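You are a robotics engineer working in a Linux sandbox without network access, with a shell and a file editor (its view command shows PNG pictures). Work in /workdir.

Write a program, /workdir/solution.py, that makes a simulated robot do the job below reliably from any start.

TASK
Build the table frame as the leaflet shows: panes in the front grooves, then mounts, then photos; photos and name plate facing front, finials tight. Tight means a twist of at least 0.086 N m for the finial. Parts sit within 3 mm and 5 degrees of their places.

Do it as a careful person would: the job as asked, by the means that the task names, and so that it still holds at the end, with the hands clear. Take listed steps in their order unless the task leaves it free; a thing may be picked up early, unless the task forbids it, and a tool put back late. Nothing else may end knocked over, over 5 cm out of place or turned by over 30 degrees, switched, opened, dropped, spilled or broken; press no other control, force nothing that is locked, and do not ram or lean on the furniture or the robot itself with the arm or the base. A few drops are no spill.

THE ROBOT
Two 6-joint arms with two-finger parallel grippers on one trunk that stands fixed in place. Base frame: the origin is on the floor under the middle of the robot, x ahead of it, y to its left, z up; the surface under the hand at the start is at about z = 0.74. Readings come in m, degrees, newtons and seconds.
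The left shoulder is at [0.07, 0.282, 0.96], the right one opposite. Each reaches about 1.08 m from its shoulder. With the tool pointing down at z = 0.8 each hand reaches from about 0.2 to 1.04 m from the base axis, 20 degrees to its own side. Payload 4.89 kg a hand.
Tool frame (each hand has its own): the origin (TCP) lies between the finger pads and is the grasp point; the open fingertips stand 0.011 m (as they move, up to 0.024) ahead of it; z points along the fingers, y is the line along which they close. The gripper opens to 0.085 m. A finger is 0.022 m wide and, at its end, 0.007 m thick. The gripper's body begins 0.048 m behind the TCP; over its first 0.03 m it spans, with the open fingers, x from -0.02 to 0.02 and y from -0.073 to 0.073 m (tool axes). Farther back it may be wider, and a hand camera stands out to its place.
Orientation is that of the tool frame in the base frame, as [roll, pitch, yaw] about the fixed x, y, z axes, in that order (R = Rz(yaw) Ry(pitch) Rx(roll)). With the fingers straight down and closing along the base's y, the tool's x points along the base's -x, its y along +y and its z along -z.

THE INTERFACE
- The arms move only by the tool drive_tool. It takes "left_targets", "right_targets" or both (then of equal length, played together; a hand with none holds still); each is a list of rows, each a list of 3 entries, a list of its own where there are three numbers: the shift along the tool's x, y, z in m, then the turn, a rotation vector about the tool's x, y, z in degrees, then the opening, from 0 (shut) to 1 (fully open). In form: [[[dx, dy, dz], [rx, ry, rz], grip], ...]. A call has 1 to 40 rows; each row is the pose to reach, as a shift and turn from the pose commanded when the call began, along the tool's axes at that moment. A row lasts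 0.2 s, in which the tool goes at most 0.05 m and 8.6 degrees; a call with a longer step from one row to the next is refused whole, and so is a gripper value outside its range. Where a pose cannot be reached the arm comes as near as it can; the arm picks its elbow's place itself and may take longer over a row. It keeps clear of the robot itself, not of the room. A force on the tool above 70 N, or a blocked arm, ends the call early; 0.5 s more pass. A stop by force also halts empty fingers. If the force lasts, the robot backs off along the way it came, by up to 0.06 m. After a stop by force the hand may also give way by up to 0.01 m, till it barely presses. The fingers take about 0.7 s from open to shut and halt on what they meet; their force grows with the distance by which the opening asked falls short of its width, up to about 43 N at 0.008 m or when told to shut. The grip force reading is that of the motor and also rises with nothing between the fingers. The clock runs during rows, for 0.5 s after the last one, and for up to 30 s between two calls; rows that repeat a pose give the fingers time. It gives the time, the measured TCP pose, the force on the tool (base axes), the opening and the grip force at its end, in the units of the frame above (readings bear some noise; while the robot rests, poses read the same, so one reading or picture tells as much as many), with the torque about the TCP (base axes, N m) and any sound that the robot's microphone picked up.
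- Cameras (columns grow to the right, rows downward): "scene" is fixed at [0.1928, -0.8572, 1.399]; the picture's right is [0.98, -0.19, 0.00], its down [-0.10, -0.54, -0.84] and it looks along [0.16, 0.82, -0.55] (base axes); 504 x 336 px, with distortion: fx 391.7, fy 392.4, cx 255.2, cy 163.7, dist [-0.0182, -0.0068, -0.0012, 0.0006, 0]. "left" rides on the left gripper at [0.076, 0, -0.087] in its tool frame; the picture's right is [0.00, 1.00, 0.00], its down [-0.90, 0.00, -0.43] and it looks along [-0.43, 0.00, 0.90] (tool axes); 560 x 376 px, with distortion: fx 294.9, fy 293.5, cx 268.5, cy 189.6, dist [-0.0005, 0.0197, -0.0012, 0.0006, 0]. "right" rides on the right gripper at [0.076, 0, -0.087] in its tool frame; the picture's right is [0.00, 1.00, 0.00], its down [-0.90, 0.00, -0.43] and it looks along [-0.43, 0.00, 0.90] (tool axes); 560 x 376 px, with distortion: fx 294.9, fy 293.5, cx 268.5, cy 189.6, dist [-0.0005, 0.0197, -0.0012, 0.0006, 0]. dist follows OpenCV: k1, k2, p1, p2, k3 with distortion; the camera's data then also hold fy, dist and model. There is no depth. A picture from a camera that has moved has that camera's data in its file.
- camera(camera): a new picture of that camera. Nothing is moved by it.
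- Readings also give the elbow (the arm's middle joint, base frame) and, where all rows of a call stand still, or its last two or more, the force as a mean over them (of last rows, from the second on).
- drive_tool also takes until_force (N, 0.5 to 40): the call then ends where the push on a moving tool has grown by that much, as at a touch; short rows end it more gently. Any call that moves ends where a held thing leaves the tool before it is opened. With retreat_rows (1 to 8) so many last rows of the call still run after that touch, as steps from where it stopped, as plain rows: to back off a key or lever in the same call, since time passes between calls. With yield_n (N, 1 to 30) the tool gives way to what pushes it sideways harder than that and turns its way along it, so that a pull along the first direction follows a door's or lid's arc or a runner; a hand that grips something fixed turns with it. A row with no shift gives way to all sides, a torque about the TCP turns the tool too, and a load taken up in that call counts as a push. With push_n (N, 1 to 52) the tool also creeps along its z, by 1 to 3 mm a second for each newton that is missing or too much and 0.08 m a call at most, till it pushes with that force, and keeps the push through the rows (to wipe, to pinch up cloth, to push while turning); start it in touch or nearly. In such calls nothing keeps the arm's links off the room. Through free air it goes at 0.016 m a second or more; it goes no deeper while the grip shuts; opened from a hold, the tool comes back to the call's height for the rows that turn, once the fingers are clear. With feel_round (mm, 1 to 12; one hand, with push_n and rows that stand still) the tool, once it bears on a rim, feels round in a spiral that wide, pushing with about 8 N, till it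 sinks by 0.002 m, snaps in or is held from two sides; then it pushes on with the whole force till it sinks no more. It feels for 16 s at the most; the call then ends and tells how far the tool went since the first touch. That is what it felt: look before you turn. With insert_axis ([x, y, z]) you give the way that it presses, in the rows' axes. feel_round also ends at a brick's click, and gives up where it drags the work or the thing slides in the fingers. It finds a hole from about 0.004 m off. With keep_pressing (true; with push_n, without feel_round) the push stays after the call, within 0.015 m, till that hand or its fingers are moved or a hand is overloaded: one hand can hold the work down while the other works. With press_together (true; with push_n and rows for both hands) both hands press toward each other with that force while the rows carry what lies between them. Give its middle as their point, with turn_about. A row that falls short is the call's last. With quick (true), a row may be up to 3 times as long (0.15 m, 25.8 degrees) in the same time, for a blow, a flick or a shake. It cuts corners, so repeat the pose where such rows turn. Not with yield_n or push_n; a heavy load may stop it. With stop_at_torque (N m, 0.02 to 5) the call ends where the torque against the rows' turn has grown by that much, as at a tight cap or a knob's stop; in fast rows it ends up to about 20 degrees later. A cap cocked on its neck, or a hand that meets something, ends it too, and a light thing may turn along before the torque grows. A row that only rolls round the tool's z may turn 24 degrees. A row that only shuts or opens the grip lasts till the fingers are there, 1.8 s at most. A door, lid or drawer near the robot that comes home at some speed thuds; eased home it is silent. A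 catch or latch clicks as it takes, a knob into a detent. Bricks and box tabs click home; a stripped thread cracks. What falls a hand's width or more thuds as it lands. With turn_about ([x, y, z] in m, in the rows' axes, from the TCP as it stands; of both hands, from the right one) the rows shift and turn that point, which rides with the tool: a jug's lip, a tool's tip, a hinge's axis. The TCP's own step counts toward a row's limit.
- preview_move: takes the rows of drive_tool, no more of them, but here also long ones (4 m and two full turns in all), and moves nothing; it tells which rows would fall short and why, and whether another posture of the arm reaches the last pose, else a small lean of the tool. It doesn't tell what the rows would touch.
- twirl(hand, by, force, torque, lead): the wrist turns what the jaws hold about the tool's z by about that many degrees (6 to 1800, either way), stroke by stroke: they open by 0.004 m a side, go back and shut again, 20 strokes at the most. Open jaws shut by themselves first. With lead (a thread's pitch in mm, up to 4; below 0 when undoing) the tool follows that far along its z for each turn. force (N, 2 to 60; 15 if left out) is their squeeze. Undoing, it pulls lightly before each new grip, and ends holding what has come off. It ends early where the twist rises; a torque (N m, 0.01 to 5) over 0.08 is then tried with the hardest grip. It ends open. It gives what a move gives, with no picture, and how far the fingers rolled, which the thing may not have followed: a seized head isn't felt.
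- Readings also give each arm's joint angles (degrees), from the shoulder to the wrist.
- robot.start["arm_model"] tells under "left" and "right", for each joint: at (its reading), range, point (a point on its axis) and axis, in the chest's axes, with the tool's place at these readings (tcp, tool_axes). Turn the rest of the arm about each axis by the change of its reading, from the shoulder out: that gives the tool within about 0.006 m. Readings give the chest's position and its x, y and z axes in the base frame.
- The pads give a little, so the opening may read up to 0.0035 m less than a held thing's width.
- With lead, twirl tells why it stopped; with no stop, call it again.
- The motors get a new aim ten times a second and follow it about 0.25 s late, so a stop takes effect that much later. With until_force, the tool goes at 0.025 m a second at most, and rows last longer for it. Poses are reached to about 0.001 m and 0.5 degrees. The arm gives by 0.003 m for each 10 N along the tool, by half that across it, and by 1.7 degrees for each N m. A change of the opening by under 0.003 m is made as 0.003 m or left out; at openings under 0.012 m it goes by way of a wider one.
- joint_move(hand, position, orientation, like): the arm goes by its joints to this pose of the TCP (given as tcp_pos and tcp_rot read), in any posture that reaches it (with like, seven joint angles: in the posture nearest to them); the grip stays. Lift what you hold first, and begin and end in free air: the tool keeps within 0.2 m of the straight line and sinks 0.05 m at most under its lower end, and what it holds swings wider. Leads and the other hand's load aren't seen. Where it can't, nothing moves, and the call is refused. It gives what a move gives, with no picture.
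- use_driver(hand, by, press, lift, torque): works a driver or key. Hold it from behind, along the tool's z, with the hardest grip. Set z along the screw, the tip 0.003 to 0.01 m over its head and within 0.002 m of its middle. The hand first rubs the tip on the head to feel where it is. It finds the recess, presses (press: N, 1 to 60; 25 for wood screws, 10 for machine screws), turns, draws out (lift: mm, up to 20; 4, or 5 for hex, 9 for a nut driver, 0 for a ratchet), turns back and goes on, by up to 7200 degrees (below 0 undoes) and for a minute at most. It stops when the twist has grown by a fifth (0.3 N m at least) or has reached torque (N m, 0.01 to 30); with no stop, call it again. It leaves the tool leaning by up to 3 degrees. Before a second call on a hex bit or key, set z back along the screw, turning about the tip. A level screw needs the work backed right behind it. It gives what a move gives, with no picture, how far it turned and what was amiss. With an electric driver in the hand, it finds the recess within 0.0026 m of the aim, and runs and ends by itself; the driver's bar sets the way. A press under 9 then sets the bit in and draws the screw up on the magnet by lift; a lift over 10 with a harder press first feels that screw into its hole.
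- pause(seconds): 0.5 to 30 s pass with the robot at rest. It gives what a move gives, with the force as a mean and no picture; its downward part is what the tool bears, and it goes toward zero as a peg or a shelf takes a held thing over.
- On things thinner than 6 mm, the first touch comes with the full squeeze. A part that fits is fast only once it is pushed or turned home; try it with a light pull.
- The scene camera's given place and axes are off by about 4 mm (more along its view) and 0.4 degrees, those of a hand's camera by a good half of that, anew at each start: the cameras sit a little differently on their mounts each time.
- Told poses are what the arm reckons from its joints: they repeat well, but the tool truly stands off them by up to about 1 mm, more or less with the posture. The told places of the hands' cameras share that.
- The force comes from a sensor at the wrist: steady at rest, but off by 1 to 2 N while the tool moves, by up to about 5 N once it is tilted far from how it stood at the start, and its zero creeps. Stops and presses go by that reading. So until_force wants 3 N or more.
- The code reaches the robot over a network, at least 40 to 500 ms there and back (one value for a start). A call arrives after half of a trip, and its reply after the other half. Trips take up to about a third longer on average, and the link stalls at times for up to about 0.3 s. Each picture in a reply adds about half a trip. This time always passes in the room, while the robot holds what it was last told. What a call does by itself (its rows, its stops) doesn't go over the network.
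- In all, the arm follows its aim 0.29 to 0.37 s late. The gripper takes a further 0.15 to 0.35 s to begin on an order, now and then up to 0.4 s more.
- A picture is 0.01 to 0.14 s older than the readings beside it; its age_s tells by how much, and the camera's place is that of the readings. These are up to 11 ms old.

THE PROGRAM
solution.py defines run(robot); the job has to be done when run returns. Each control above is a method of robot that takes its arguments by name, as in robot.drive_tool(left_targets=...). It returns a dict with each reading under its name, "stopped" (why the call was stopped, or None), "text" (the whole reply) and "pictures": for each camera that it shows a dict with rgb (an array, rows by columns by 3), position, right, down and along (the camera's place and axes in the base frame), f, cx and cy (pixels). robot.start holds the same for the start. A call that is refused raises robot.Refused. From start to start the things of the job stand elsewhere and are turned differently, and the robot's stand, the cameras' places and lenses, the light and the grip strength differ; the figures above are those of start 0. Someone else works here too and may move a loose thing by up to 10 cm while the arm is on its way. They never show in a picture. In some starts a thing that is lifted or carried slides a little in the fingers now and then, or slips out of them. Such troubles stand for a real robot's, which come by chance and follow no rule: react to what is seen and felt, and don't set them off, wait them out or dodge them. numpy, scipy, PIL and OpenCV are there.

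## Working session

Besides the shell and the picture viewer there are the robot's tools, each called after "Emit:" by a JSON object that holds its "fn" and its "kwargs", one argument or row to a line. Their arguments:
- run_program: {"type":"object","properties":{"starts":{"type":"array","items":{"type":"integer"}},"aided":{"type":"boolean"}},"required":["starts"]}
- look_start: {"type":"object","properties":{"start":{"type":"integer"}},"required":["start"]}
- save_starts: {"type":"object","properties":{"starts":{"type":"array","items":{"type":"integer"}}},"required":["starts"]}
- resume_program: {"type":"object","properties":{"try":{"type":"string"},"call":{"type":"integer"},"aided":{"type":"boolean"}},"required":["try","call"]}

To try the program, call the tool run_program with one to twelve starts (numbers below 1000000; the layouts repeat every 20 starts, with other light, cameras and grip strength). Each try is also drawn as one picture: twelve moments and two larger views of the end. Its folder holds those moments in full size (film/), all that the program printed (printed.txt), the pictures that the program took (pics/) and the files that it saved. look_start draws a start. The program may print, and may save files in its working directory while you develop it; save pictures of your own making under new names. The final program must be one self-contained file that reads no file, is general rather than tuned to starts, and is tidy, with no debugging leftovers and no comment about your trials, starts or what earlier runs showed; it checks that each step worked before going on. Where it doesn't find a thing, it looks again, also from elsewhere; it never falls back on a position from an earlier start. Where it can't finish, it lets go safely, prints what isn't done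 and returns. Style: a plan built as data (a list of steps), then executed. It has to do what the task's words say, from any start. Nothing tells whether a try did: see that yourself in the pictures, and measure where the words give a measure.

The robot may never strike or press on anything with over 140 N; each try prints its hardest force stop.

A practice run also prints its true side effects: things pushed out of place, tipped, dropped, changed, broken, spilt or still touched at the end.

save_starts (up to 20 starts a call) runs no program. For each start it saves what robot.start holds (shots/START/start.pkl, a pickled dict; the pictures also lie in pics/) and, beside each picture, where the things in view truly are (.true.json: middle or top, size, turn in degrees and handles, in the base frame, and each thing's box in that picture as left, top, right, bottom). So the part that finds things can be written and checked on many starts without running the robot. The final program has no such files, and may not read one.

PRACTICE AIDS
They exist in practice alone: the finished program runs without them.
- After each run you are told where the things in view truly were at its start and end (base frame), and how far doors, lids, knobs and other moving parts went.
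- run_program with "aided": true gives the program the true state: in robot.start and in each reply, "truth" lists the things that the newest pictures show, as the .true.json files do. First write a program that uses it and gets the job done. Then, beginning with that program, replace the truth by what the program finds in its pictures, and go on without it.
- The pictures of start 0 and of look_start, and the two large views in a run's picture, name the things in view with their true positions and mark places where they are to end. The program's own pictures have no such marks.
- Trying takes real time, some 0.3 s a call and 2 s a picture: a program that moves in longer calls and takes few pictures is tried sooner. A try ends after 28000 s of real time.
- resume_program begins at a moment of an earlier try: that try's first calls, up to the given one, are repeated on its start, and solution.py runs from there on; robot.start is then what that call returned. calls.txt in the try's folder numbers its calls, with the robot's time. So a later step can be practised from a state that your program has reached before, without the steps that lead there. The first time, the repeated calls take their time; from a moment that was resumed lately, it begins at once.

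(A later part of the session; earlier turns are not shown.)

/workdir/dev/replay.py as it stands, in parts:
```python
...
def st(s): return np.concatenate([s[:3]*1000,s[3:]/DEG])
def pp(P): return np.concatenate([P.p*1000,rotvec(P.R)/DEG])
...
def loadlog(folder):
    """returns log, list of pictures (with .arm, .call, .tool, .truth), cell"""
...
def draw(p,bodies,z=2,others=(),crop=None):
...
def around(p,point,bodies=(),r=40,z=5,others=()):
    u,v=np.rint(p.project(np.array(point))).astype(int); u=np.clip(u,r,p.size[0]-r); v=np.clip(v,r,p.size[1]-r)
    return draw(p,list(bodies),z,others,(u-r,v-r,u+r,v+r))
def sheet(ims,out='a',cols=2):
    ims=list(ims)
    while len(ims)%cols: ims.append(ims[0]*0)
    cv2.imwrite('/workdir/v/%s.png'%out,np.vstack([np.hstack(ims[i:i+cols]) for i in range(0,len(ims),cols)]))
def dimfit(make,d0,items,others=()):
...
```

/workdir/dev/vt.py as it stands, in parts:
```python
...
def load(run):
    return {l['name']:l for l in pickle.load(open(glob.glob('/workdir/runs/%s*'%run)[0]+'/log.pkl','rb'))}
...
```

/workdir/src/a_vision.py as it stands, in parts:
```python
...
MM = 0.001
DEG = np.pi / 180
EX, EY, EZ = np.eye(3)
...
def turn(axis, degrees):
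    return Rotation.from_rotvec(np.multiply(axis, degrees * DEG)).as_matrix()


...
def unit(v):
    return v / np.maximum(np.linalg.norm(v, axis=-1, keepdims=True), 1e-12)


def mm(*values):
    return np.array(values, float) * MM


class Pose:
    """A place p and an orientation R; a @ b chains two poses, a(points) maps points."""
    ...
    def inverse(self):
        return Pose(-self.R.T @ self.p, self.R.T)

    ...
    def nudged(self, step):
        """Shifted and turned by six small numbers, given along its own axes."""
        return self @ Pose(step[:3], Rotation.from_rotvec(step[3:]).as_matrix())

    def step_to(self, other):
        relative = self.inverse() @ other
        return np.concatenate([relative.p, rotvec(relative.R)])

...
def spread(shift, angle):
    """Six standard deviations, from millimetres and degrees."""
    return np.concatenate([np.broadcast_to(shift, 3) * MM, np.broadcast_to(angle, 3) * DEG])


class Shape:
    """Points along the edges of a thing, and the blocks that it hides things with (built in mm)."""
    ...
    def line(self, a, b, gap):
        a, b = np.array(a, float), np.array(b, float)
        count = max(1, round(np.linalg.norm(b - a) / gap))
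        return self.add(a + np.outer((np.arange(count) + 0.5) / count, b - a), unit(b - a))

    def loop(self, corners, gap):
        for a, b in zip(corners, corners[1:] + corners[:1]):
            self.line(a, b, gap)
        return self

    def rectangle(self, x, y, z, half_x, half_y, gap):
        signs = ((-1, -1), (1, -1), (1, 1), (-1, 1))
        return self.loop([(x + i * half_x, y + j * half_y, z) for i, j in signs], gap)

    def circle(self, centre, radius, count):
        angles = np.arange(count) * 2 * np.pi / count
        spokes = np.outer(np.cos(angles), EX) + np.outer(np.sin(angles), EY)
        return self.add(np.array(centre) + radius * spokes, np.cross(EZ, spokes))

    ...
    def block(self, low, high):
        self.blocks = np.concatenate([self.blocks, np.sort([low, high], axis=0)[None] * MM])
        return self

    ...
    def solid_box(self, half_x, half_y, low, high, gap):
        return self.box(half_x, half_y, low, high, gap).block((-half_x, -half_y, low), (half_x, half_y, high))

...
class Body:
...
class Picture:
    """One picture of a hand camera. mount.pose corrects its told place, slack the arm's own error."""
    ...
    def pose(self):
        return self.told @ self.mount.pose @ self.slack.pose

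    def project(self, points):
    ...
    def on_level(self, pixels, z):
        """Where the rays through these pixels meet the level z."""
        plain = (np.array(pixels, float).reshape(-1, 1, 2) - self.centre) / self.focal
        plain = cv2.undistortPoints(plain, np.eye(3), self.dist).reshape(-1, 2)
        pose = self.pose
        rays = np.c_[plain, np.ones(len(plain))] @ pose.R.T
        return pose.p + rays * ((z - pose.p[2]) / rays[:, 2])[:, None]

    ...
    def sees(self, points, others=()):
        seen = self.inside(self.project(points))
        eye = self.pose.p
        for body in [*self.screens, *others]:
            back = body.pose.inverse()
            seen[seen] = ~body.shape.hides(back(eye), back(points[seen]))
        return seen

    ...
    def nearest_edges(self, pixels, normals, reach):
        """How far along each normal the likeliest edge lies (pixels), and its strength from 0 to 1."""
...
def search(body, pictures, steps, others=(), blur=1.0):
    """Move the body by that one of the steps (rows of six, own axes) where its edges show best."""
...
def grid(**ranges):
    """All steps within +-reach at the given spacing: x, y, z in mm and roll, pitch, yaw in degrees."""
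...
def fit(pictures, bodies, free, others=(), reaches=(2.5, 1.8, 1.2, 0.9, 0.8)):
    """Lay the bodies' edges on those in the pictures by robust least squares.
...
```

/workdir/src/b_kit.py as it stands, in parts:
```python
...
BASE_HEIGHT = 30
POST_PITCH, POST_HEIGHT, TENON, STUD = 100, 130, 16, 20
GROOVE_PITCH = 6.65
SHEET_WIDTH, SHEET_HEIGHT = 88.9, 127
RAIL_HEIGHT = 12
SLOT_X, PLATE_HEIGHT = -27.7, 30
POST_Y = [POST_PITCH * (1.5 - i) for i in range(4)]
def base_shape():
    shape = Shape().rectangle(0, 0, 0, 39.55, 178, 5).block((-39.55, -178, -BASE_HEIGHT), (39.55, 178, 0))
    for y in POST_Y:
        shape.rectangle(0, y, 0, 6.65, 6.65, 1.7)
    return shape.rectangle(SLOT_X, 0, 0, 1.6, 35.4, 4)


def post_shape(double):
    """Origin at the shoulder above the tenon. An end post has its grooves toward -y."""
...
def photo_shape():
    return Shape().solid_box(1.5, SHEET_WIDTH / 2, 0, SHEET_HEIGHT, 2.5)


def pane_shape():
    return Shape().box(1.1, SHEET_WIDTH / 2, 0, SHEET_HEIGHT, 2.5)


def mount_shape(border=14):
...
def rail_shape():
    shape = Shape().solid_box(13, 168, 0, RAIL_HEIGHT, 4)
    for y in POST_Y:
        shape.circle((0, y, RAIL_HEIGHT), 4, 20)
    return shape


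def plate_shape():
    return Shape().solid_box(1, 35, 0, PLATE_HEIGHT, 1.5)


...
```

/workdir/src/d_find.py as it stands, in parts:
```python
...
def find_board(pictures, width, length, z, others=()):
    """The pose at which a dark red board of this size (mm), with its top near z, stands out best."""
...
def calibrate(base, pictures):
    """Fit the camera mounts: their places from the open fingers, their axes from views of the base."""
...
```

```bash
cd /workdir; cat > dev/t7.py <<'E'
from replay import *
def truth_bodies(log):
    T={}
    for l in log:
        for t in l[2].get('truth') or []: T[(t['name'],tuple(t['centre']))]=t
    out=[]
    for t in T.values():
        n=t['name']; x,y,z=t['centre']; R=turn(EZ,(t['yaw']+90+90)%180-90)
        if 'post' in n: b=Body(n,post_shape('double' in n),Pose([x,y,0.752+0.016],R))
        elif 'pane' in n: b=Body(n,pane_shape(),Pose([x,y,.752],R))
        elif 'mount' in n: b=Body(n,mount_shape(),Pose([x,y,.752],R))
        elif 'photo' in n: b=Body(n,photo_shape(),Pose([x,y,.752],R))
        elif 'rail' in n: b=Body(n,rail_shape(),Pose([x,y,.752],R))
        elif 'plate' in n: b=Body(n,plate_shape(),Pose([x,y,.752],R))
        else: continue
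        out.append(b)
    return out
def prep(s):
    log,pics,cell=loadlog('005_start%d'%s)
    base=Body('base',base_shape(),find_board([pics[0]],79,356,0.78))
    calibrate(base,pics[1:4]+pics[9:12])
    return log,pics,cell,base
if __name__=='__main__':
  for s in (0,2):
    log,pics,cell,base=prep(s)
    B=truth_bodies(log)
    for b in B:
        P0=b.pose
        ps=[p for p in pics if p.pose.p[2]<1.2]
        search(b,ps,grid(x=(2,1),y=(2,1),z=(4,1)),B)
        sh=fit(ps,[b],{b:spread(3,[.01,.01,1])},B)[b]
        print('%-22s'%b.name,P0.p*1000,st(P0.step_to(b.pose)),round(sh,2))
    if s==0: sheet([draw(pics[i],B,1.5) for i in (4,7,12,15)])
E
cd dev; python3 t7.py
```

```text
end post               [317. 200. 768.] [ 1.17 -0.89  1.57 -0.   -0.   -0.57] 0.74
double grooved post    [417. 200. 768.] [ 0.94 -0.65  2.15 -0.    0.   -1.6 ] 0.63
double grooved post    [ 417. -300.  768.] [ 0.49 -0.17  2.01 -0.   -0.01 -0.26] 0.7
end post               [ 317. -300.  768.] [ 0.65  0.11  1.72  0.   -0.01 -0.16] 0.74
small pane             [302. 315. 752.] [ 1.41 -0.31 -0.58 -0.    0.   -0.06] 0.71
small window mount     [562. 315. 752.] [ 1.64 -1.   -0.28 -0.   -0.    0.22] 0.78
hill photo             [ 417. -422.  752.] [ 0.53  0.33  0.19  0.   -0.    0.05] 0.79
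small pane             [387. 315. 752.] [ 1.79 -0.27 -3.34 -0.   -0.   -0.08] 0.63
small window mount     [562. 195. 752.] [ 0.84 -0.83  0.53 -0.   -0.    0.03] 0.7
boat photo             [ 532. -408.  752.] [ 0.44  0.19  0.06 -0.   -0.    0.06] 0.78
small pane             [472. 315. 752.] [-0.96 -0.69  4.6  -0.   -0.    0.06] 0.6
small window mount     [ 562. -290.  752.] [ 1.22 -0.04 -0.57 -0.   -0.   -0.68] 0.69
sunset photo           [ 302. -408.  752.] [ 0.83 -0.13 -0.66  0.   -0.    0.12] 0.82
top rail               [359. -50. 752.] [ 0.64 -0.68  2.44  0.   -0.   -0.02] 0.83
name plate             [299. -50. 752.] [ 1.39 -0.79  2.67 -0.    0.    0.23] 0.76
end post               [317. 150. 768.] [ 0.86 -0.33  3.18 -0.   -0.   -0.49] 0.63
double grooved post    [417. 150. 768.] [ 0.78 -0.28  2.42  0.   -0.   -0.97] 0.59
double grooved post    [ 417. -350.  768.] [ 0.42 -0.43  2.22 -0.    0.   -0.06] 0.64
end post               [ 317. -350.  768.] [ 0.54 -0.36  1.81  0.   -0.    0.09] 0.72
small pane             [302. 265. 752.] [ 1.05 -0.08  0.22 -0.    0.   -0.13] 0.63
small window mount     [562. 265. 752.] [ 0.61 -0.97  2.88 -0.   -0.    0.16] 0.66
hill photo             [ 417. -472.  752.] [ 0.8  -0.11 -0.31 -0.   -0.    0.11] 0.8
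small pane             [387. 265. 752.] [ 0.99 -0.84 -0.31  0.    0.    0.17] 0.58
small window mount     [562. 145. 752.] [ 0.7  -0.49  1.94 -0.   -0.    0.43] 0.63
boat photo             [ 532. -458.  752.] [ 0.79 -0.21 -0.53  0.   -0.    0.04] 0.77
small pane             [472. 265. 752.] [-0.9  -0.56  4.41 -0.   -0.   -0.46] 0.51
small window mount     [ 562. -340.  752.] [ 0.72 -0.36 -0.14 -0.   -0.   -0.07] 0.63
sunset photo           [ 302. -458.  752.] [ 0.93 -0.58 -1.04 -0.   -0.    0.15] 0.84
top rail               [ 359. -100.  752.] [ 0.36 -0.5   2.41  0.   -0.   -0.06] 0.79
name plate             [ 299. -100.  752.] [ 1.17 -0.11 -0.59  0.    0.    0.09] 0.68
```

View /workdir/v/a.png

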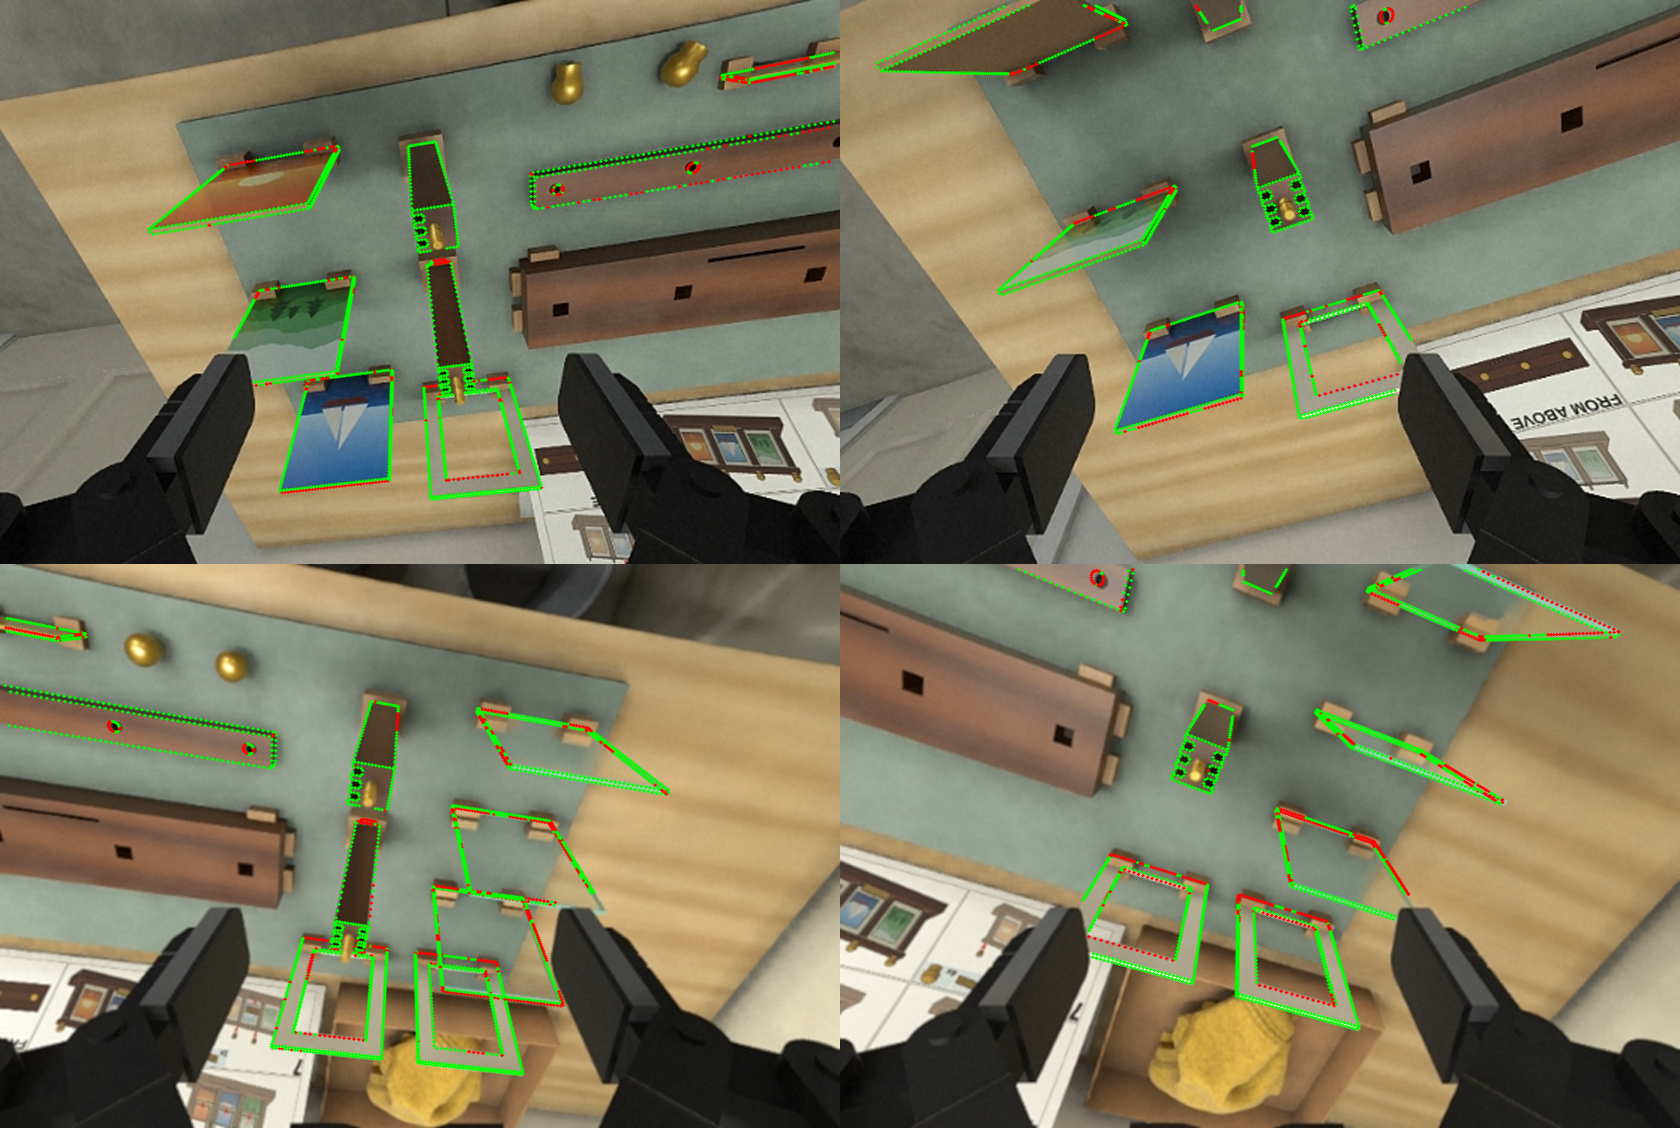

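```bash
cd /workdir; cat > dev/t8.py <<'E'
from t7 import *
def f_post(double):
    def make(d):
        hx,hy,gp,gw,gd,H=d
        walls=[-hx]+[gp*i+s*gw for i in(-1,0,1) for s in(-1,1)]+[hx]
        comb=[(walls[0],-hy)]
        for a,b in zip(walls[1:-1:2],walls[2::2]): comb+=[(a,-hy),(a,-hy+gd),(b,-hy+gd),(b,-hy)]
        comb.append((walls[-1],-hy))
        back=[(-x,-y) for x,y in comb] if double else [(hx,hy),(-hx,hy)]
        o=comb+back
        s=Shape().loop([(x,y,H) for x,y in o],1.7)
        for x,y in o: s.line((x,y,12),(x,y,H),6.7)
        for a,b in zip(walls[::2],walls[1::2]): s.block((a,-hy,0),(b,hy,H))
        s.block((-hx,-hy+gd,0),(hx,hy-gd if double else hy,H))
        return s.block((-3,-3,H),(3,3,H+20))
    return make
def f_sheet(solid):
    def make(d):
        t,w,H=d
        s=Shape().rectangle(0,0,H,t,w,2.7)
        for i in(-1,1):
            for j in(-1,1): s.line((i*t,j*w,15),(i*t,j*w,H),2.7)
        return s.block((-t,-w,0),(t,w,H)) if solid else s
    return make
def f_mount(d):
    t,w,H,bs,bt,bb=d
    s=f_sheet(False)([t,w,H])
    for x in(-t,t): s.loop([(x,bs-w,bb),(x,w-bs,bb),(x,w-bs,H-bt),(x,bs-w,H-bt)],4.1)
    for k in(-1,1): s.block((-t,k*w,0),(t,k*(w-bs),H))
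    return s.block((-t,-w,0),(t,w,bb)).block((-t,-w,H-bt),(t,w,H))
def f_rail(d):
    w,l,H,r,p=d
    s=Shape().solid_box(w,l,0,H,4.1)
    for k in(-1.5,-.5,.5,1.5): s.circle((0,k*p,H),r,20)
    return s
def f_base(d):
    hx,hy,m,pitch,sx,sw,sl=d
    s=Shape().rectangle(0,0,0,hx,hy,4.1).block((-hx,-hy,-30),(hx,hy,0))
    for k in(-1.5,-.5,.5,1.5): s.rectangle(0,k*pitch,0,m,m,2.3)
    return s.rectangle(sx,0,0,sw,sl,3.1)
M={'end':f_post(False),'double':f_post(True),'photo':f_sheet(True),'pane':f_sheet(False),'mount':f_mount,'rail':f_rail,'base':f_base}
Dm={'end':[11.3,10,6.65,2,5,130],'double':[11.3,10,6.65,2,5,130],'photo':[1.5,44.45,127],'pane':[1.1,44.45,127],'mount':[1.4,44.45,127,12,12,12],'rail':[13,168,12,3.7,100],'base':[39.55,178,6.65,100,-27.7,1.6,35.4]}
if __name__=='__main__':
  S=[]
  for s in (0,2,4,11):
    log,pics,cell,base=prep(s); B=[b for b in truth_bodies(log) if 'plate' not in b.name]+[base]
    for b in B: b.kind=[k for k in M if k in b.name][0]; b.P0=b.pose
    base.P0=Pose([*base.pose.p[:2],0.782],base.pose.R)
    for a in cell.arms.values(): a.m0=a.mount.pose
    S.append(([p for p in pics if p.pose.p[2]<1.2],cell,B))
  for it in range(3):
    for ps,cell,B in S:
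        free={}
        for b in B:
            b.shape=M[b.kind](Dm[b.kind]); b.pose=b.P0
            free[b]=spread([.3,.3,.05],[.01,.01,.3]) if b.kind!='base' else spread([2,2,3],[.01,.01,.5])
        for p in ps: p.slack.pose=Pose(); free[p.slack]=spread(.5,.05); free[p.mount]=spread(3,.4)
        fit(ps,B,free)
        print(it,[st(a.m0.step_to(a.mount.pose)) for a in cell.arms.values()],pp(B[-1].pose))
    for k in M:
        Dm[k]=dimfit(M[k],Dm[k],[(p,b.pose) for ps,cell,B in S for b in B if b.kind==k for p in ps]); print(k,Dm[k])
  for ps,cell,B in S:
    print(np.array([p.told.R@p.slack.pose.p*1000 for p in ps]).T)
E
cd dev; time python3 t8.py
```

```text
0 [array([ 0.55, -0.86,  0.44,  0.02, -0.05,  0.01]), array([ 0.12, -0.21,  0.51,  0.08,  0.02,  0.05])] [461.57 -50.33 782.89   0.    -0.01  -0.02]
0 [array([ 0.09, -0.8 ,  0.41, -0.  ,  0.02,  0.02]), array([ 0.21, -0.29,  0.49,  0.06,  0.01,  0.05])] [ 461.52 -100.35  783.03   -0.     -0.01    0.01]
0 [array([ 0.55,  0.2 ,  0.03,  0.12, -0.12,  0.3 ]), array([ 0.85, -0.3 ,  0.37,  0.07, -0.21,  0.27])] [461.4  -49.79 782.69   0.    -0.01   0.07]
0 [array([-0.29, -0.72,  0.44,  0.04,  0.02, -0.01]), array([ 0.3 ,  0.04,  0.12,  0.17, -0.02,  0.03])] [461.66  -0.09 782.94   0.    -0.01   0.01]
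end [ 11.2    9.93   6.62   1.91   4.94 130.86]
double [ 11.19   9.89   6.66   1.92   4.81 130.38]
photo [  1.49  44.41 126.89]
pane [  1.28  44.44 127.15]
mount [  1.38  44.52 127.02  12.74  13.9   12.27]
rail [ 12.88 167.78  11.92   3.73 100.3 ]
base [ 39.71 178.15   6.5  100.2  -27.67   1.6   35.37]
1 [array([ 0.18, -0.62,  0.32,  0.1 ,  0.02,  0.02]), array([ 0.15, -0.35,  0.59,  0.07,  0.03,  0.05])] [461.55 -50.18 782.53   0.    -0.01  -0.01]
1 [array([ 0.02, -0.76,  0.55,  0.06,  0.03,  0.  ]), array([ 0.22, -0.45,  0.67,  0.05,  0.02,  0.04])] [ 461.51 -100.25  782.58   -0.     -0.01    0.02]
1 [array([ 0.11,  0.4 ,  0.01,  0.16, -0.04,  0.35]), array([ 0.6 , -0.27,  0.18,  0.1 , -0.18,  0.33])] [461.5  -49.82 782.39   0.    -0.01  -0.01]
1 [array([-0.48, -0.44,  0.25,  0.13,  0.05, -0.02]), array([ 0.47, -0.2 ,  0.24,  0.16, -0.05,  0.01])] [461.6   -0.14 782.53   0.    -0.01   0.02]
end [ 11.16   9.9    6.61   1.88   4.95 131.08]
double [ 11.17   9.85   6.65   1.88   4.78 130.9 ]
photo [  1.48  44.38 126.75]
pane [  1.45  44.4  127.05]
mount [  1.37  44.55 127.    13.2   15.32  12.52]
rail [ 12.85 167.58  11.8    3.74 100.51]
base [ 39.78 178.4    6.46 100.39 -27.68   1.6   35.39]
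2 [array([ 0.01, -0.42,  0.14,  0.14,  0.05,  0.02]), array([ 0.25, -0.3 ,  0.53,  0.09,  0.01,  0.04])] [461.59 -50.13 782.36   0.    -0.    -0.01]
2 [array([-0.22, -0.33,  0.38,  0.15,  0.07,  0.01]), array([ 0.27, -0.44,  0.59,  0.07,  0.02,  0.04])] [ 461.54 -100.19  782.35   -0.     -0.      0.02]
2 [array([-0.03,  0.55, -0.15,  0.19, -0.02,  0.36]), array([ 0.59, -0.25,  0.08,  0.1 , -0.18,  0.33])] [461.56 -49.82 782.26   0.    -0.01  -0.01]
2 [array([-0.58, -0.17,  0.1 ,  0.19,  0.07, -0.02]), array([ 0.55, -0.14,  0.18,  0.18, -0.06,  0.  ])] [461.62  -0.15 782.33   0.    -0.01   0.01]
end [ 11.15   9.89   6.6    1.87   4.96 131.25]
double [ 11.16   9.83   6.65   1.86   4.78 131.2 ]
photo [  1.48  44.37 126.65]
pane [  1.51  44.37 126.98]
mount [  1.34  44.56 126.97  13.45  15.56  12.75]
rail [ 12.85 167.46  11.74   3.74 100.65]
base [ 39.82 178.66   6.45 100.54 -27.71   1.59  35.4 ]
[[ 0.04 -0.04  0.02 -0.29  0.08  0.14 -0.49  0.41 -0.48  0.12 -0.23 -0.37 -0.4  -0.34]
 [ 0.11  0.52 -0.11  0.39 -0.14 -0.15  0.12  0.34 -0.48  0.05  0.13 -0.12 -0.07  0.13]
 [-1.08 -0.77 -0.14  0.4   0.25  0.35  0.93 -1.1  -0.83 -0.13  0.65  0.27  0.37  0.66]]
[[-0.05  0.4   0.2  -0.24  0.03  0.08 -0.61  0.24 -0.16  0.16 -0.18 -0.08 -0.38 -0.49]
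 [-0.07  0.65 -0.21  0.42  0.46  0.01  0.17  0.3  -0.55 -0.08 -0.16 -0.23  0.21 -0.06]
 [-0.76 -0.95 -0.32  0.33  0.38  0.44  0.87 -0.85 -1.18 -0.18  0.7   0.32  0.4   0.76]]
[[ 0.09 -0.18 -0.01 -0.24 -0.   -0.04 -0.28 -0.21  0.97  0.06 -0.51  0.24  0.15 -0.31]
 [-0.03  0.49 -0.22  0.2   0.08 -0.21  0.07 -0.45 -0.67 -0.15 -0.42  0.02  0.21 -0.56]
 [-1.02 -0.64 -0.04  0.59 -0.07  0.43  0.67 -0.58 -1.    0.02  0.88 -0.18  0.17  0.73]]
[[-0.03  0.03 -0.05 -0.53 -0.02  0.26 -0.39 -0.06 -0.13  0.2  -0.61 -0.2  -0.1  -0.3 ]
 [ 0.09  0.69 -0.19  0.33 -0.24  0.07  0.24  0.14 -0.8  -0.23 -0.27  0.1   0.13 -0.04]
 [-1.02 -0.9   0.22  0.3   0.37  0.17  0.77 -1.08 -0.88 -0.02  0.72  0.19  0.22  0.85]]
real	0m51.856s
user	1m23.868s
sys	0m0.659s
```

```bash
cd /workdir; cat > dev/bundle.py <<'E'
from replay import *
def bundle(groups,M,Dm,reaches=(1.5,1.0,0.8,0.8),dprior=0.01,use_bias=True):
    """groups: list of (pictures,bodies,free); bodies have .kind; dims Dm[kind] are shared"""
    col={};n=0
    for ps,B,free in groups:
        for b in free:
            if b not in col: col[b]=n;n+=6
    dcol={}
    for k in Dm: dcol[k]=n; n+=len(Dm[k])
    nb=n; n+=1; bias=0.0
    start={b:b.pose for b in col}; allfree={}
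    for g in groups: allfree.update(g[2])
    for reach in reaches:
        A=np.zeros((n,n)); v=np.zeros(n)
        for b,c in col.items():
            pr=allfree[b]**-2.; A[range(c,c+6),range(c,c+6)]+=pr; v[c:c+6]-=pr*start[b].step_to(b.pose)
        for k,c in dcol.items(): A[range(c,c+len(Dm[k])),range(c,c+len(Dm[k]))]+=dprior
        A[nb,nb]+=1 if use_bias else 1e9
        sh={k:M[k](np.array(Dm[k],float)) for k in Dm}
        Js={k:np.array([(M[k](np.array(Dm[k],float)+1e-6*e).points-sh[k].points)/1e-6 for e in np.eye(len(Dm[k]))]) for k in Dm}
        res=[]
        for ps,B,free in groups:
            for b in B: b.shape=sh[b.kind]
            for p in ps:
                for b in B:
                    s0=b.shape; W=b.pose(s0.points); seen=p.sees(W,B)
                    uv=p.project(W); al=p.project(b.pose(s0.points+MM*s0.tangents))-uv; seen&=np.linalg.norm(al,axis=1)>.15
                    if not seen.any(): continue
                    nr=unit(al[seen])[:,::-1]*(1,-1); uv=uv[seen]; W=W[seen]; pts=s0.points[seen]
                    off,s=p.nearest_edges(uv,nr,reach)
                    L=lambda d: ndimage.map_coordinates(p.layers[0],(uv+(off[:,None]+d)*nr).T[::-1],order=1,mode='nearest')
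                    a_,b_=L(1.2),L(-1.2); con=(a_-b_)/(a_+b_+1)
                    off=off+bias*con
                    w=s/(1+(off/(0.6*reach))**2)**2/0.36
                    local=p.pose.inverse()(W); pull=nr*p.focal/local[:,2:]; pull=np.c_[pull,-(pull*local[:,:2]).sum(1)/local[:,2]]
                    own=pull@p.pose.R.T@b.pose.R; cam=-np.c_[pull,np.cross(local,pull)]
                    idx=[];blk=[]
                    for m,bl in((b,np.c_[own,np.cross(pts,own)]),(p.mount,cam),(p.slack,cam)):
                        if m in col: idx+=range(col[m],col[m]+6); blk.append(bl)
                    idx+=range(dcol[b.kind],dcol[b.kind]+len(Dm[b.kind])); blk.append(np.einsum('dnk,nk->nd',Js[b.kind][:,seen],own))
                    idx.append(nb); blk.append(-con[:,None])
                    J=np.hstack(blk); A[np.ix_(idx,idx)]+=J.T@(J*w[:,None]); v[idx]+=J.T@(w*off); res.append(off[s>.5])
        x=np.linalg.solve(A,v)
        for b,c in col.items(): b.pose=b.pose.nudged(x[c:c+6])
        for k,c in dcol.items(): Dm[k]=np.array(Dm[k])+x[c:c+len(Dm[k])]
        bias+=x[nb]
        print('med',np.median(np.abs(np.concatenate(res))).round(3),'bias',round(bias,2))
    for k in Dm: print(k,Dm[k])
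E
cat > dev/t9.py <<'E'
from t8 import *
from bundle import bundle
Dm['mount']=[1.4,44.45,127,14,16,14]; Dm['base']=[39.8,178.7,6.5,100.6,-27.7,1.6,35.4]; Dm['rail'][4]=100.6; Dm['end'][5]=Dm['double'][5]=131.3
G=[];S=[]
for s in (0,2,4,11):
    log,pics,cell,base=prep(s); B=[b for b in truth_bodies(log) if 'plate' not in b.name]+[base]
    for b in B: b.kind=[k for k in M if k in b.name][0]; b.shape=M[b.kind](Dm[b.kind])
    base.pose=Pose([*base.pose.p[:2],0.782],base.pose.R)
    for a in cell.arms.values(): a.m0=a.mount.pose
    ps=[p for p in pics if p.pose.p[2]<1.2]; free={}
    for b in B: free[b]=spread([.3,.3,.01],[.01,.01,.3]) if b.kind!='base' else spread([2,2,3],[.01,.01,.5])
    for p in ps: p.slack.pose=Pose(); free[p.slack]=spread(.4,.04); free[p.mount]=spread(3,.4)
    G.append((ps,B,free)); S.append(cell)
bundle(G,M,Dm,(2.5,2,1.5,1,1,.8,.8))
for (ps,B,free),cell in zip(G,S):
    print([st(a.m0.step_to(a.mount.pose)) for a in cell.arms.values()],pp(B[-1].pose))
    print(np.array([p.told.R@p.slack.pose.p*1000 for p in ps]).T)
E
cd dev; time python3 t9.py
```

```text
med 0.752 bias -0.03
med 0.331 bias 0.17
med 0.226 bias 0.31
med 0.186 bias 0.31
med 0.165 bias 0.29
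med 0.156 bias 0.27
med 0.151 bias 0.26
end [ 11.21   9.92   6.6    2.     5.03 131.91]
double [ 11.19   9.87   6.64   1.95   4.96 131.96]
photo [  1.49  44.42 126.84]
pane [  1.48  44.55 127.01]
mount [  0.16  44.85 125.85  14.11  15.22  13.89]
rail [ 12.87 167.84  12.16   3.9  101.14]
base [ 40.03 179.98   6.65 101.18 -27.95   1.75  35.65]
[array([ 0.3 , -0.29, -0.88,  0.13,  0.06,  0.01]), array([-0.  ,  0.06, -0.36,  0.13,  0.  ,  0.05])] [462.01 -50.14 782.17  -0.     0.    -0.01]
[[-0.07 -0.08  0.02  0.08  0.23  0.03 -0.22  0.29 -0.45  0.11  0.11 -0.13 -0.36 -0.06]
 [ 0.09 -0.11  0.1   0.11 -0.12 -0.06 -0.06  0.23  0.16 -0.01  0.27 -0.1  -0.13  0.29]
 [-0.09  0.09  0.06 -0.   -0.18  0.    0.17 -0.17  0.02 -0.21  0.09 -0.1   0.23  0.12]]
[array([-0.05, -0.55, -0.82,  0.06,  0.1 ,  0.02]), array([ 0.07, -0.06, -0.33,  0.1 , -0.  ,  0.05])] [ 461.98 -100.13  782.19   -0.      0.      0.01]
[[-0.2   0.43  0.23  0.17  0.24 -0.07 -0.41  0.11 -0.15  0.24 -0.05 -0.02 -0.21 -0.08]
 [ 0.07  0.14 -0.12  0.2   0.46  0.08 -0.01  0.17  0.09 -0.24 -0.08 -0.18  0.17  0.17]
 [ 0.2  -0.11 -0.12 -0.12 -0.04  0.13  0.15 -0.03 -0.52 -0.36  0.45  0.24  0.08  0.21]]
[array([ 0.4 ,  0.6 , -1.28,  0.17, -0.04,  0.33]), array([ 0.43,  0.09, -0.77,  0.14, -0.2 ,  0.33])] [461.94 -49.89 782.15   0.     0.     0.01]
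[[-0.09 -0.19 -0.04  0.15  0.23 -0.14 -0.02 -0.27  0.95  0.01 -0.17  0.31  0.1  -0.04]
 [ 0.07 -0.09 -0.09 -0.06  0.11 -0.13 -0.17 -0.5  -0.22 -0.32 -0.26  0.03  0.27 -0.37]
 [ 0.09  0.15  0.16  0.14 -0.49  0.06 -0.07  0.16 -0.15 -0.06  0.3  -0.52  0.03  0.37]]
[array([-0.22, -0.07, -0.95,  0.17,  0.07, -0.04]), array([ 0.25,  0.04, -0.78,  0.18, -0.06,  0.02])] [462.05  -0.09 782.2    0.    -0.     0.01]
[[-0.2   0.04 -0.11 -0.07  0.26  0.15 -0.12 -0.16 -0.13  0.21 -0.18  0.04 -0.13  0.01]
 [ 0.23  0.12 -0.21  0.09 -0.14  0.11  0.02  0.08 -0.15 -0.15 -0.1   0.07  0.02  0.07]
 [ 0.01 -0.02  0.35 -0.14 -0.14 -0.16  0.11 -0.11  0.   -0.04  0.2  -0.19 -0.    0.22]]
real	0m28.628s
user	0m28.780s
sys	0m0.560s
```

```bash
cd /workdir; python3 - <<'E'
import re
s=open('src/b_kit.py').read()
s=s.replace("POST_PITCH, POST_HEIGHT, TENON, STUD = 100, 130, 16, 20","POST_PITCH, POST_HEIGHT, TENON, STUD = 101.2, 132, 16, 18")
s=s.replace("GROOVE_PITCH = 6.65","GROOVE_PITCH = 6.6").replace("-27.7, 30","-28, 30")
s=s.replace("39.55, 178, 5).block((-39.55, -178, -BASE_HEIGHT), (39.55, 178, 0))","40, 180, 5).block((-40, -180, -BASE_HEIGHT), (40, 180, 0))")
s=s.replace("0, y, 0, 6.65, 6.65, 1.7","0, y, 0, 6.55, 6.55, 1.7").replace("1.6, 35.4, 4","1.65, 35.6, 4").replace("11.3","11.2").replace("RAIL_HEIGHT), 4, 20","RAIL_HEIGHT), 3.8, 20")
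open('src/b_kit.py','w').write(s)
E
cd dev; cat > t10.py <<'E'
from t7 import *
log,pics,cell,base=prep(0); B=truth_bodies(log); print(pp(base.pose))
m=[b for b in B if 'mount' in b.name]; pn=[b for b in B if 'pane' in b.name]
ims=[around(pics[7],m[2].pose(mm(0,0,70)),r=70,z=4),around(pics[6],m[2].pose(mm(0,0,70)),r=70,z=4),around(pics[15],m[1].pose(mm(0,0,70)),r=70,z=4),
around(pics[15],pn[2].pose(mm(0,0,70)),r=70,z=4),around(pics[14],pn[2].pose(mm(0,0,70)),r=70,z=4),around(pics[13],pn[0].pose(mm(0,0,70)),r=70,z=4)]
sheet(ims,cols=3)
E
python3 t10.py
```

```text
[462.13 -50.59 781.88   0.     0.    -0.03]
```

View /workdir/v/a.png

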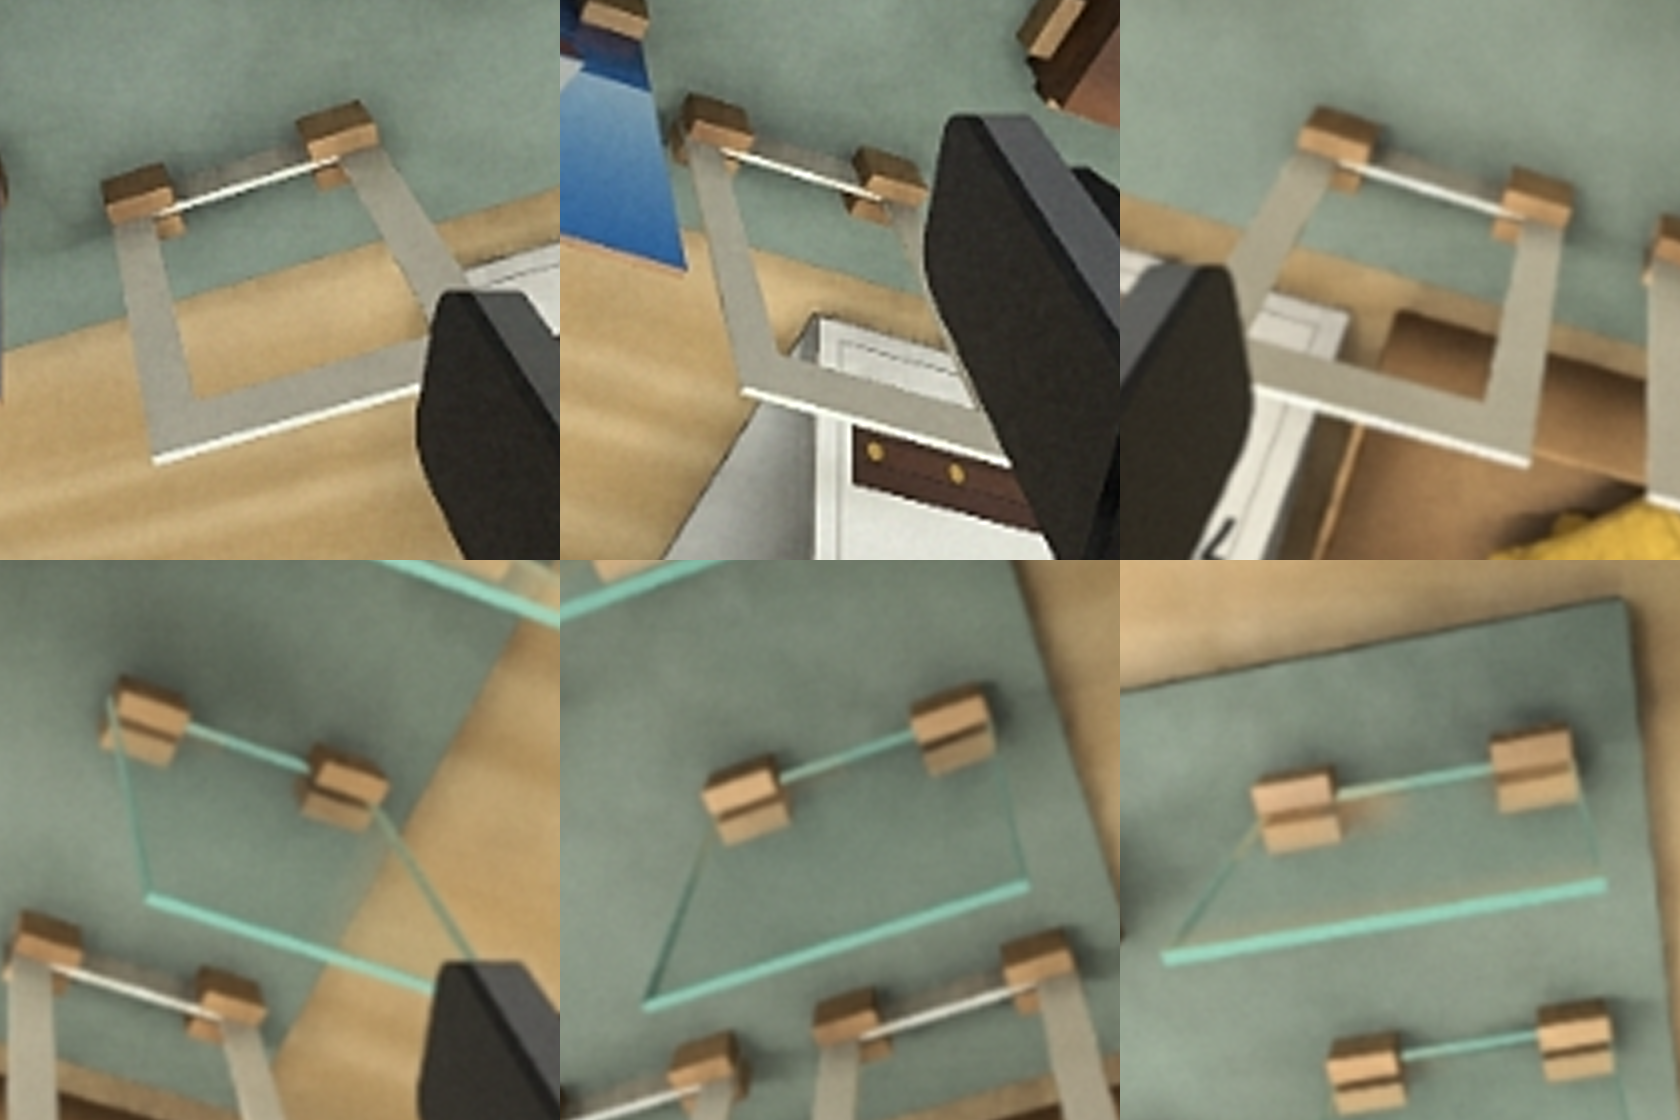

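```bash
cd /workdir/dev; cat > t11.py <<'E'
from replay import *
import vt
D=vt.load('003'); print(list(D))
ims=[]
for k in D:
    if 'fin' in k or 'side' in k:
        ims.append(D[k]['pic']['rgb'][:,:,::-1].copy()); cv2.putText(ims[-1],k,(5,20),0,.6,(0,0,255),2)
sheet(ims,cols=3)
E
python3 t11.py
```

```text
['dpost', 'dpost2', 'epost0', 'epost', 'base0', 'base90', 'base150', 'base-90', 'mort', 'slot', 'rail', 'fin', 'plate', 'pregrasp', 'grasp', 'held', 'side', 'side2', 'held2']
```

View /workdir/v/a.png

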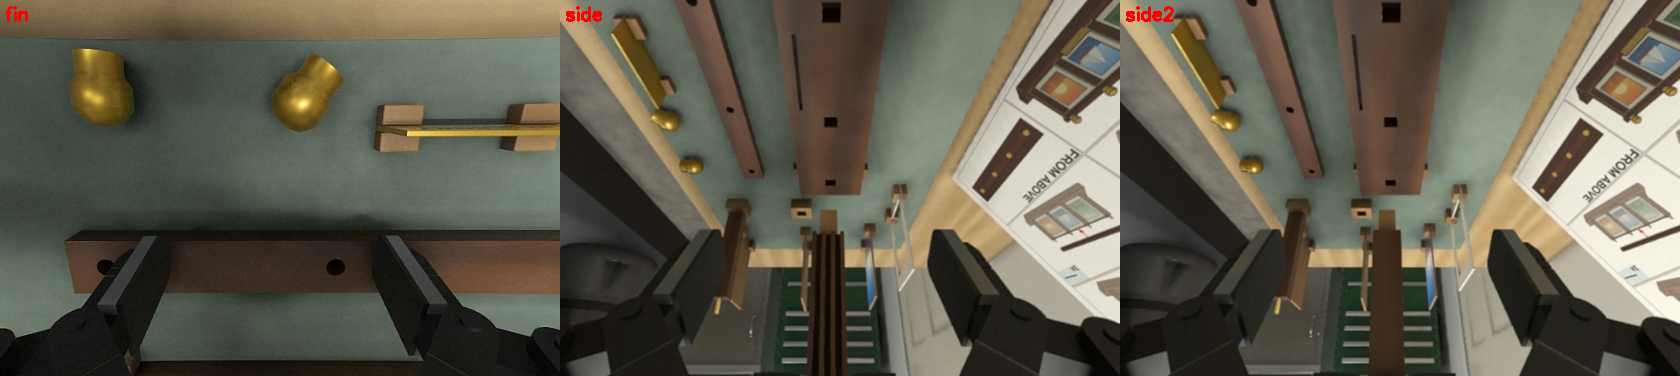

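```bash
cd /workdir/dev; cat > t11.py <<'E'
from replay import *
import vt
D=vt.load('003')
p=Picture(D['fin']['pic'],Body('m',None,Pose(mm(-1.3,.9,-1.2),Rotation.from_rotvec(np.array([.3,.27,-.1])*DEG).as_matrix())))
print(p.pose.p)
ims=[]
for uv in((100,88),(305,92)):
    c=p.on_level([uv],0.7625)[0]; print(c)
    g=c+np.stack(np.broadcast_arrays(np.arange(-200,200)[:,None]*.1*MM,np.arange(-200,200)[None]*.1*MM,0),-1)
    px=p.project(g).astype(np.float32); im=cv2.remap(p.rgb,px[...,0],px[...,1],cv2.INTER_CUBIC).clip(0,255).astype(np.uint8)[:,:,::-1]
    im=cv2.resize(im,None,fx=2,fy=2)
    for k in range(0,800,100): im[k,::4]=255; im[::4,k]=255
    ims.append(im)
sheet(ims)
E
python3 t11.py
```

```text
[ 0.291 -0.13   0.88 ]
[ 0.284 -0.193  0.762]
[ 0.286 -0.116  0.762]
```

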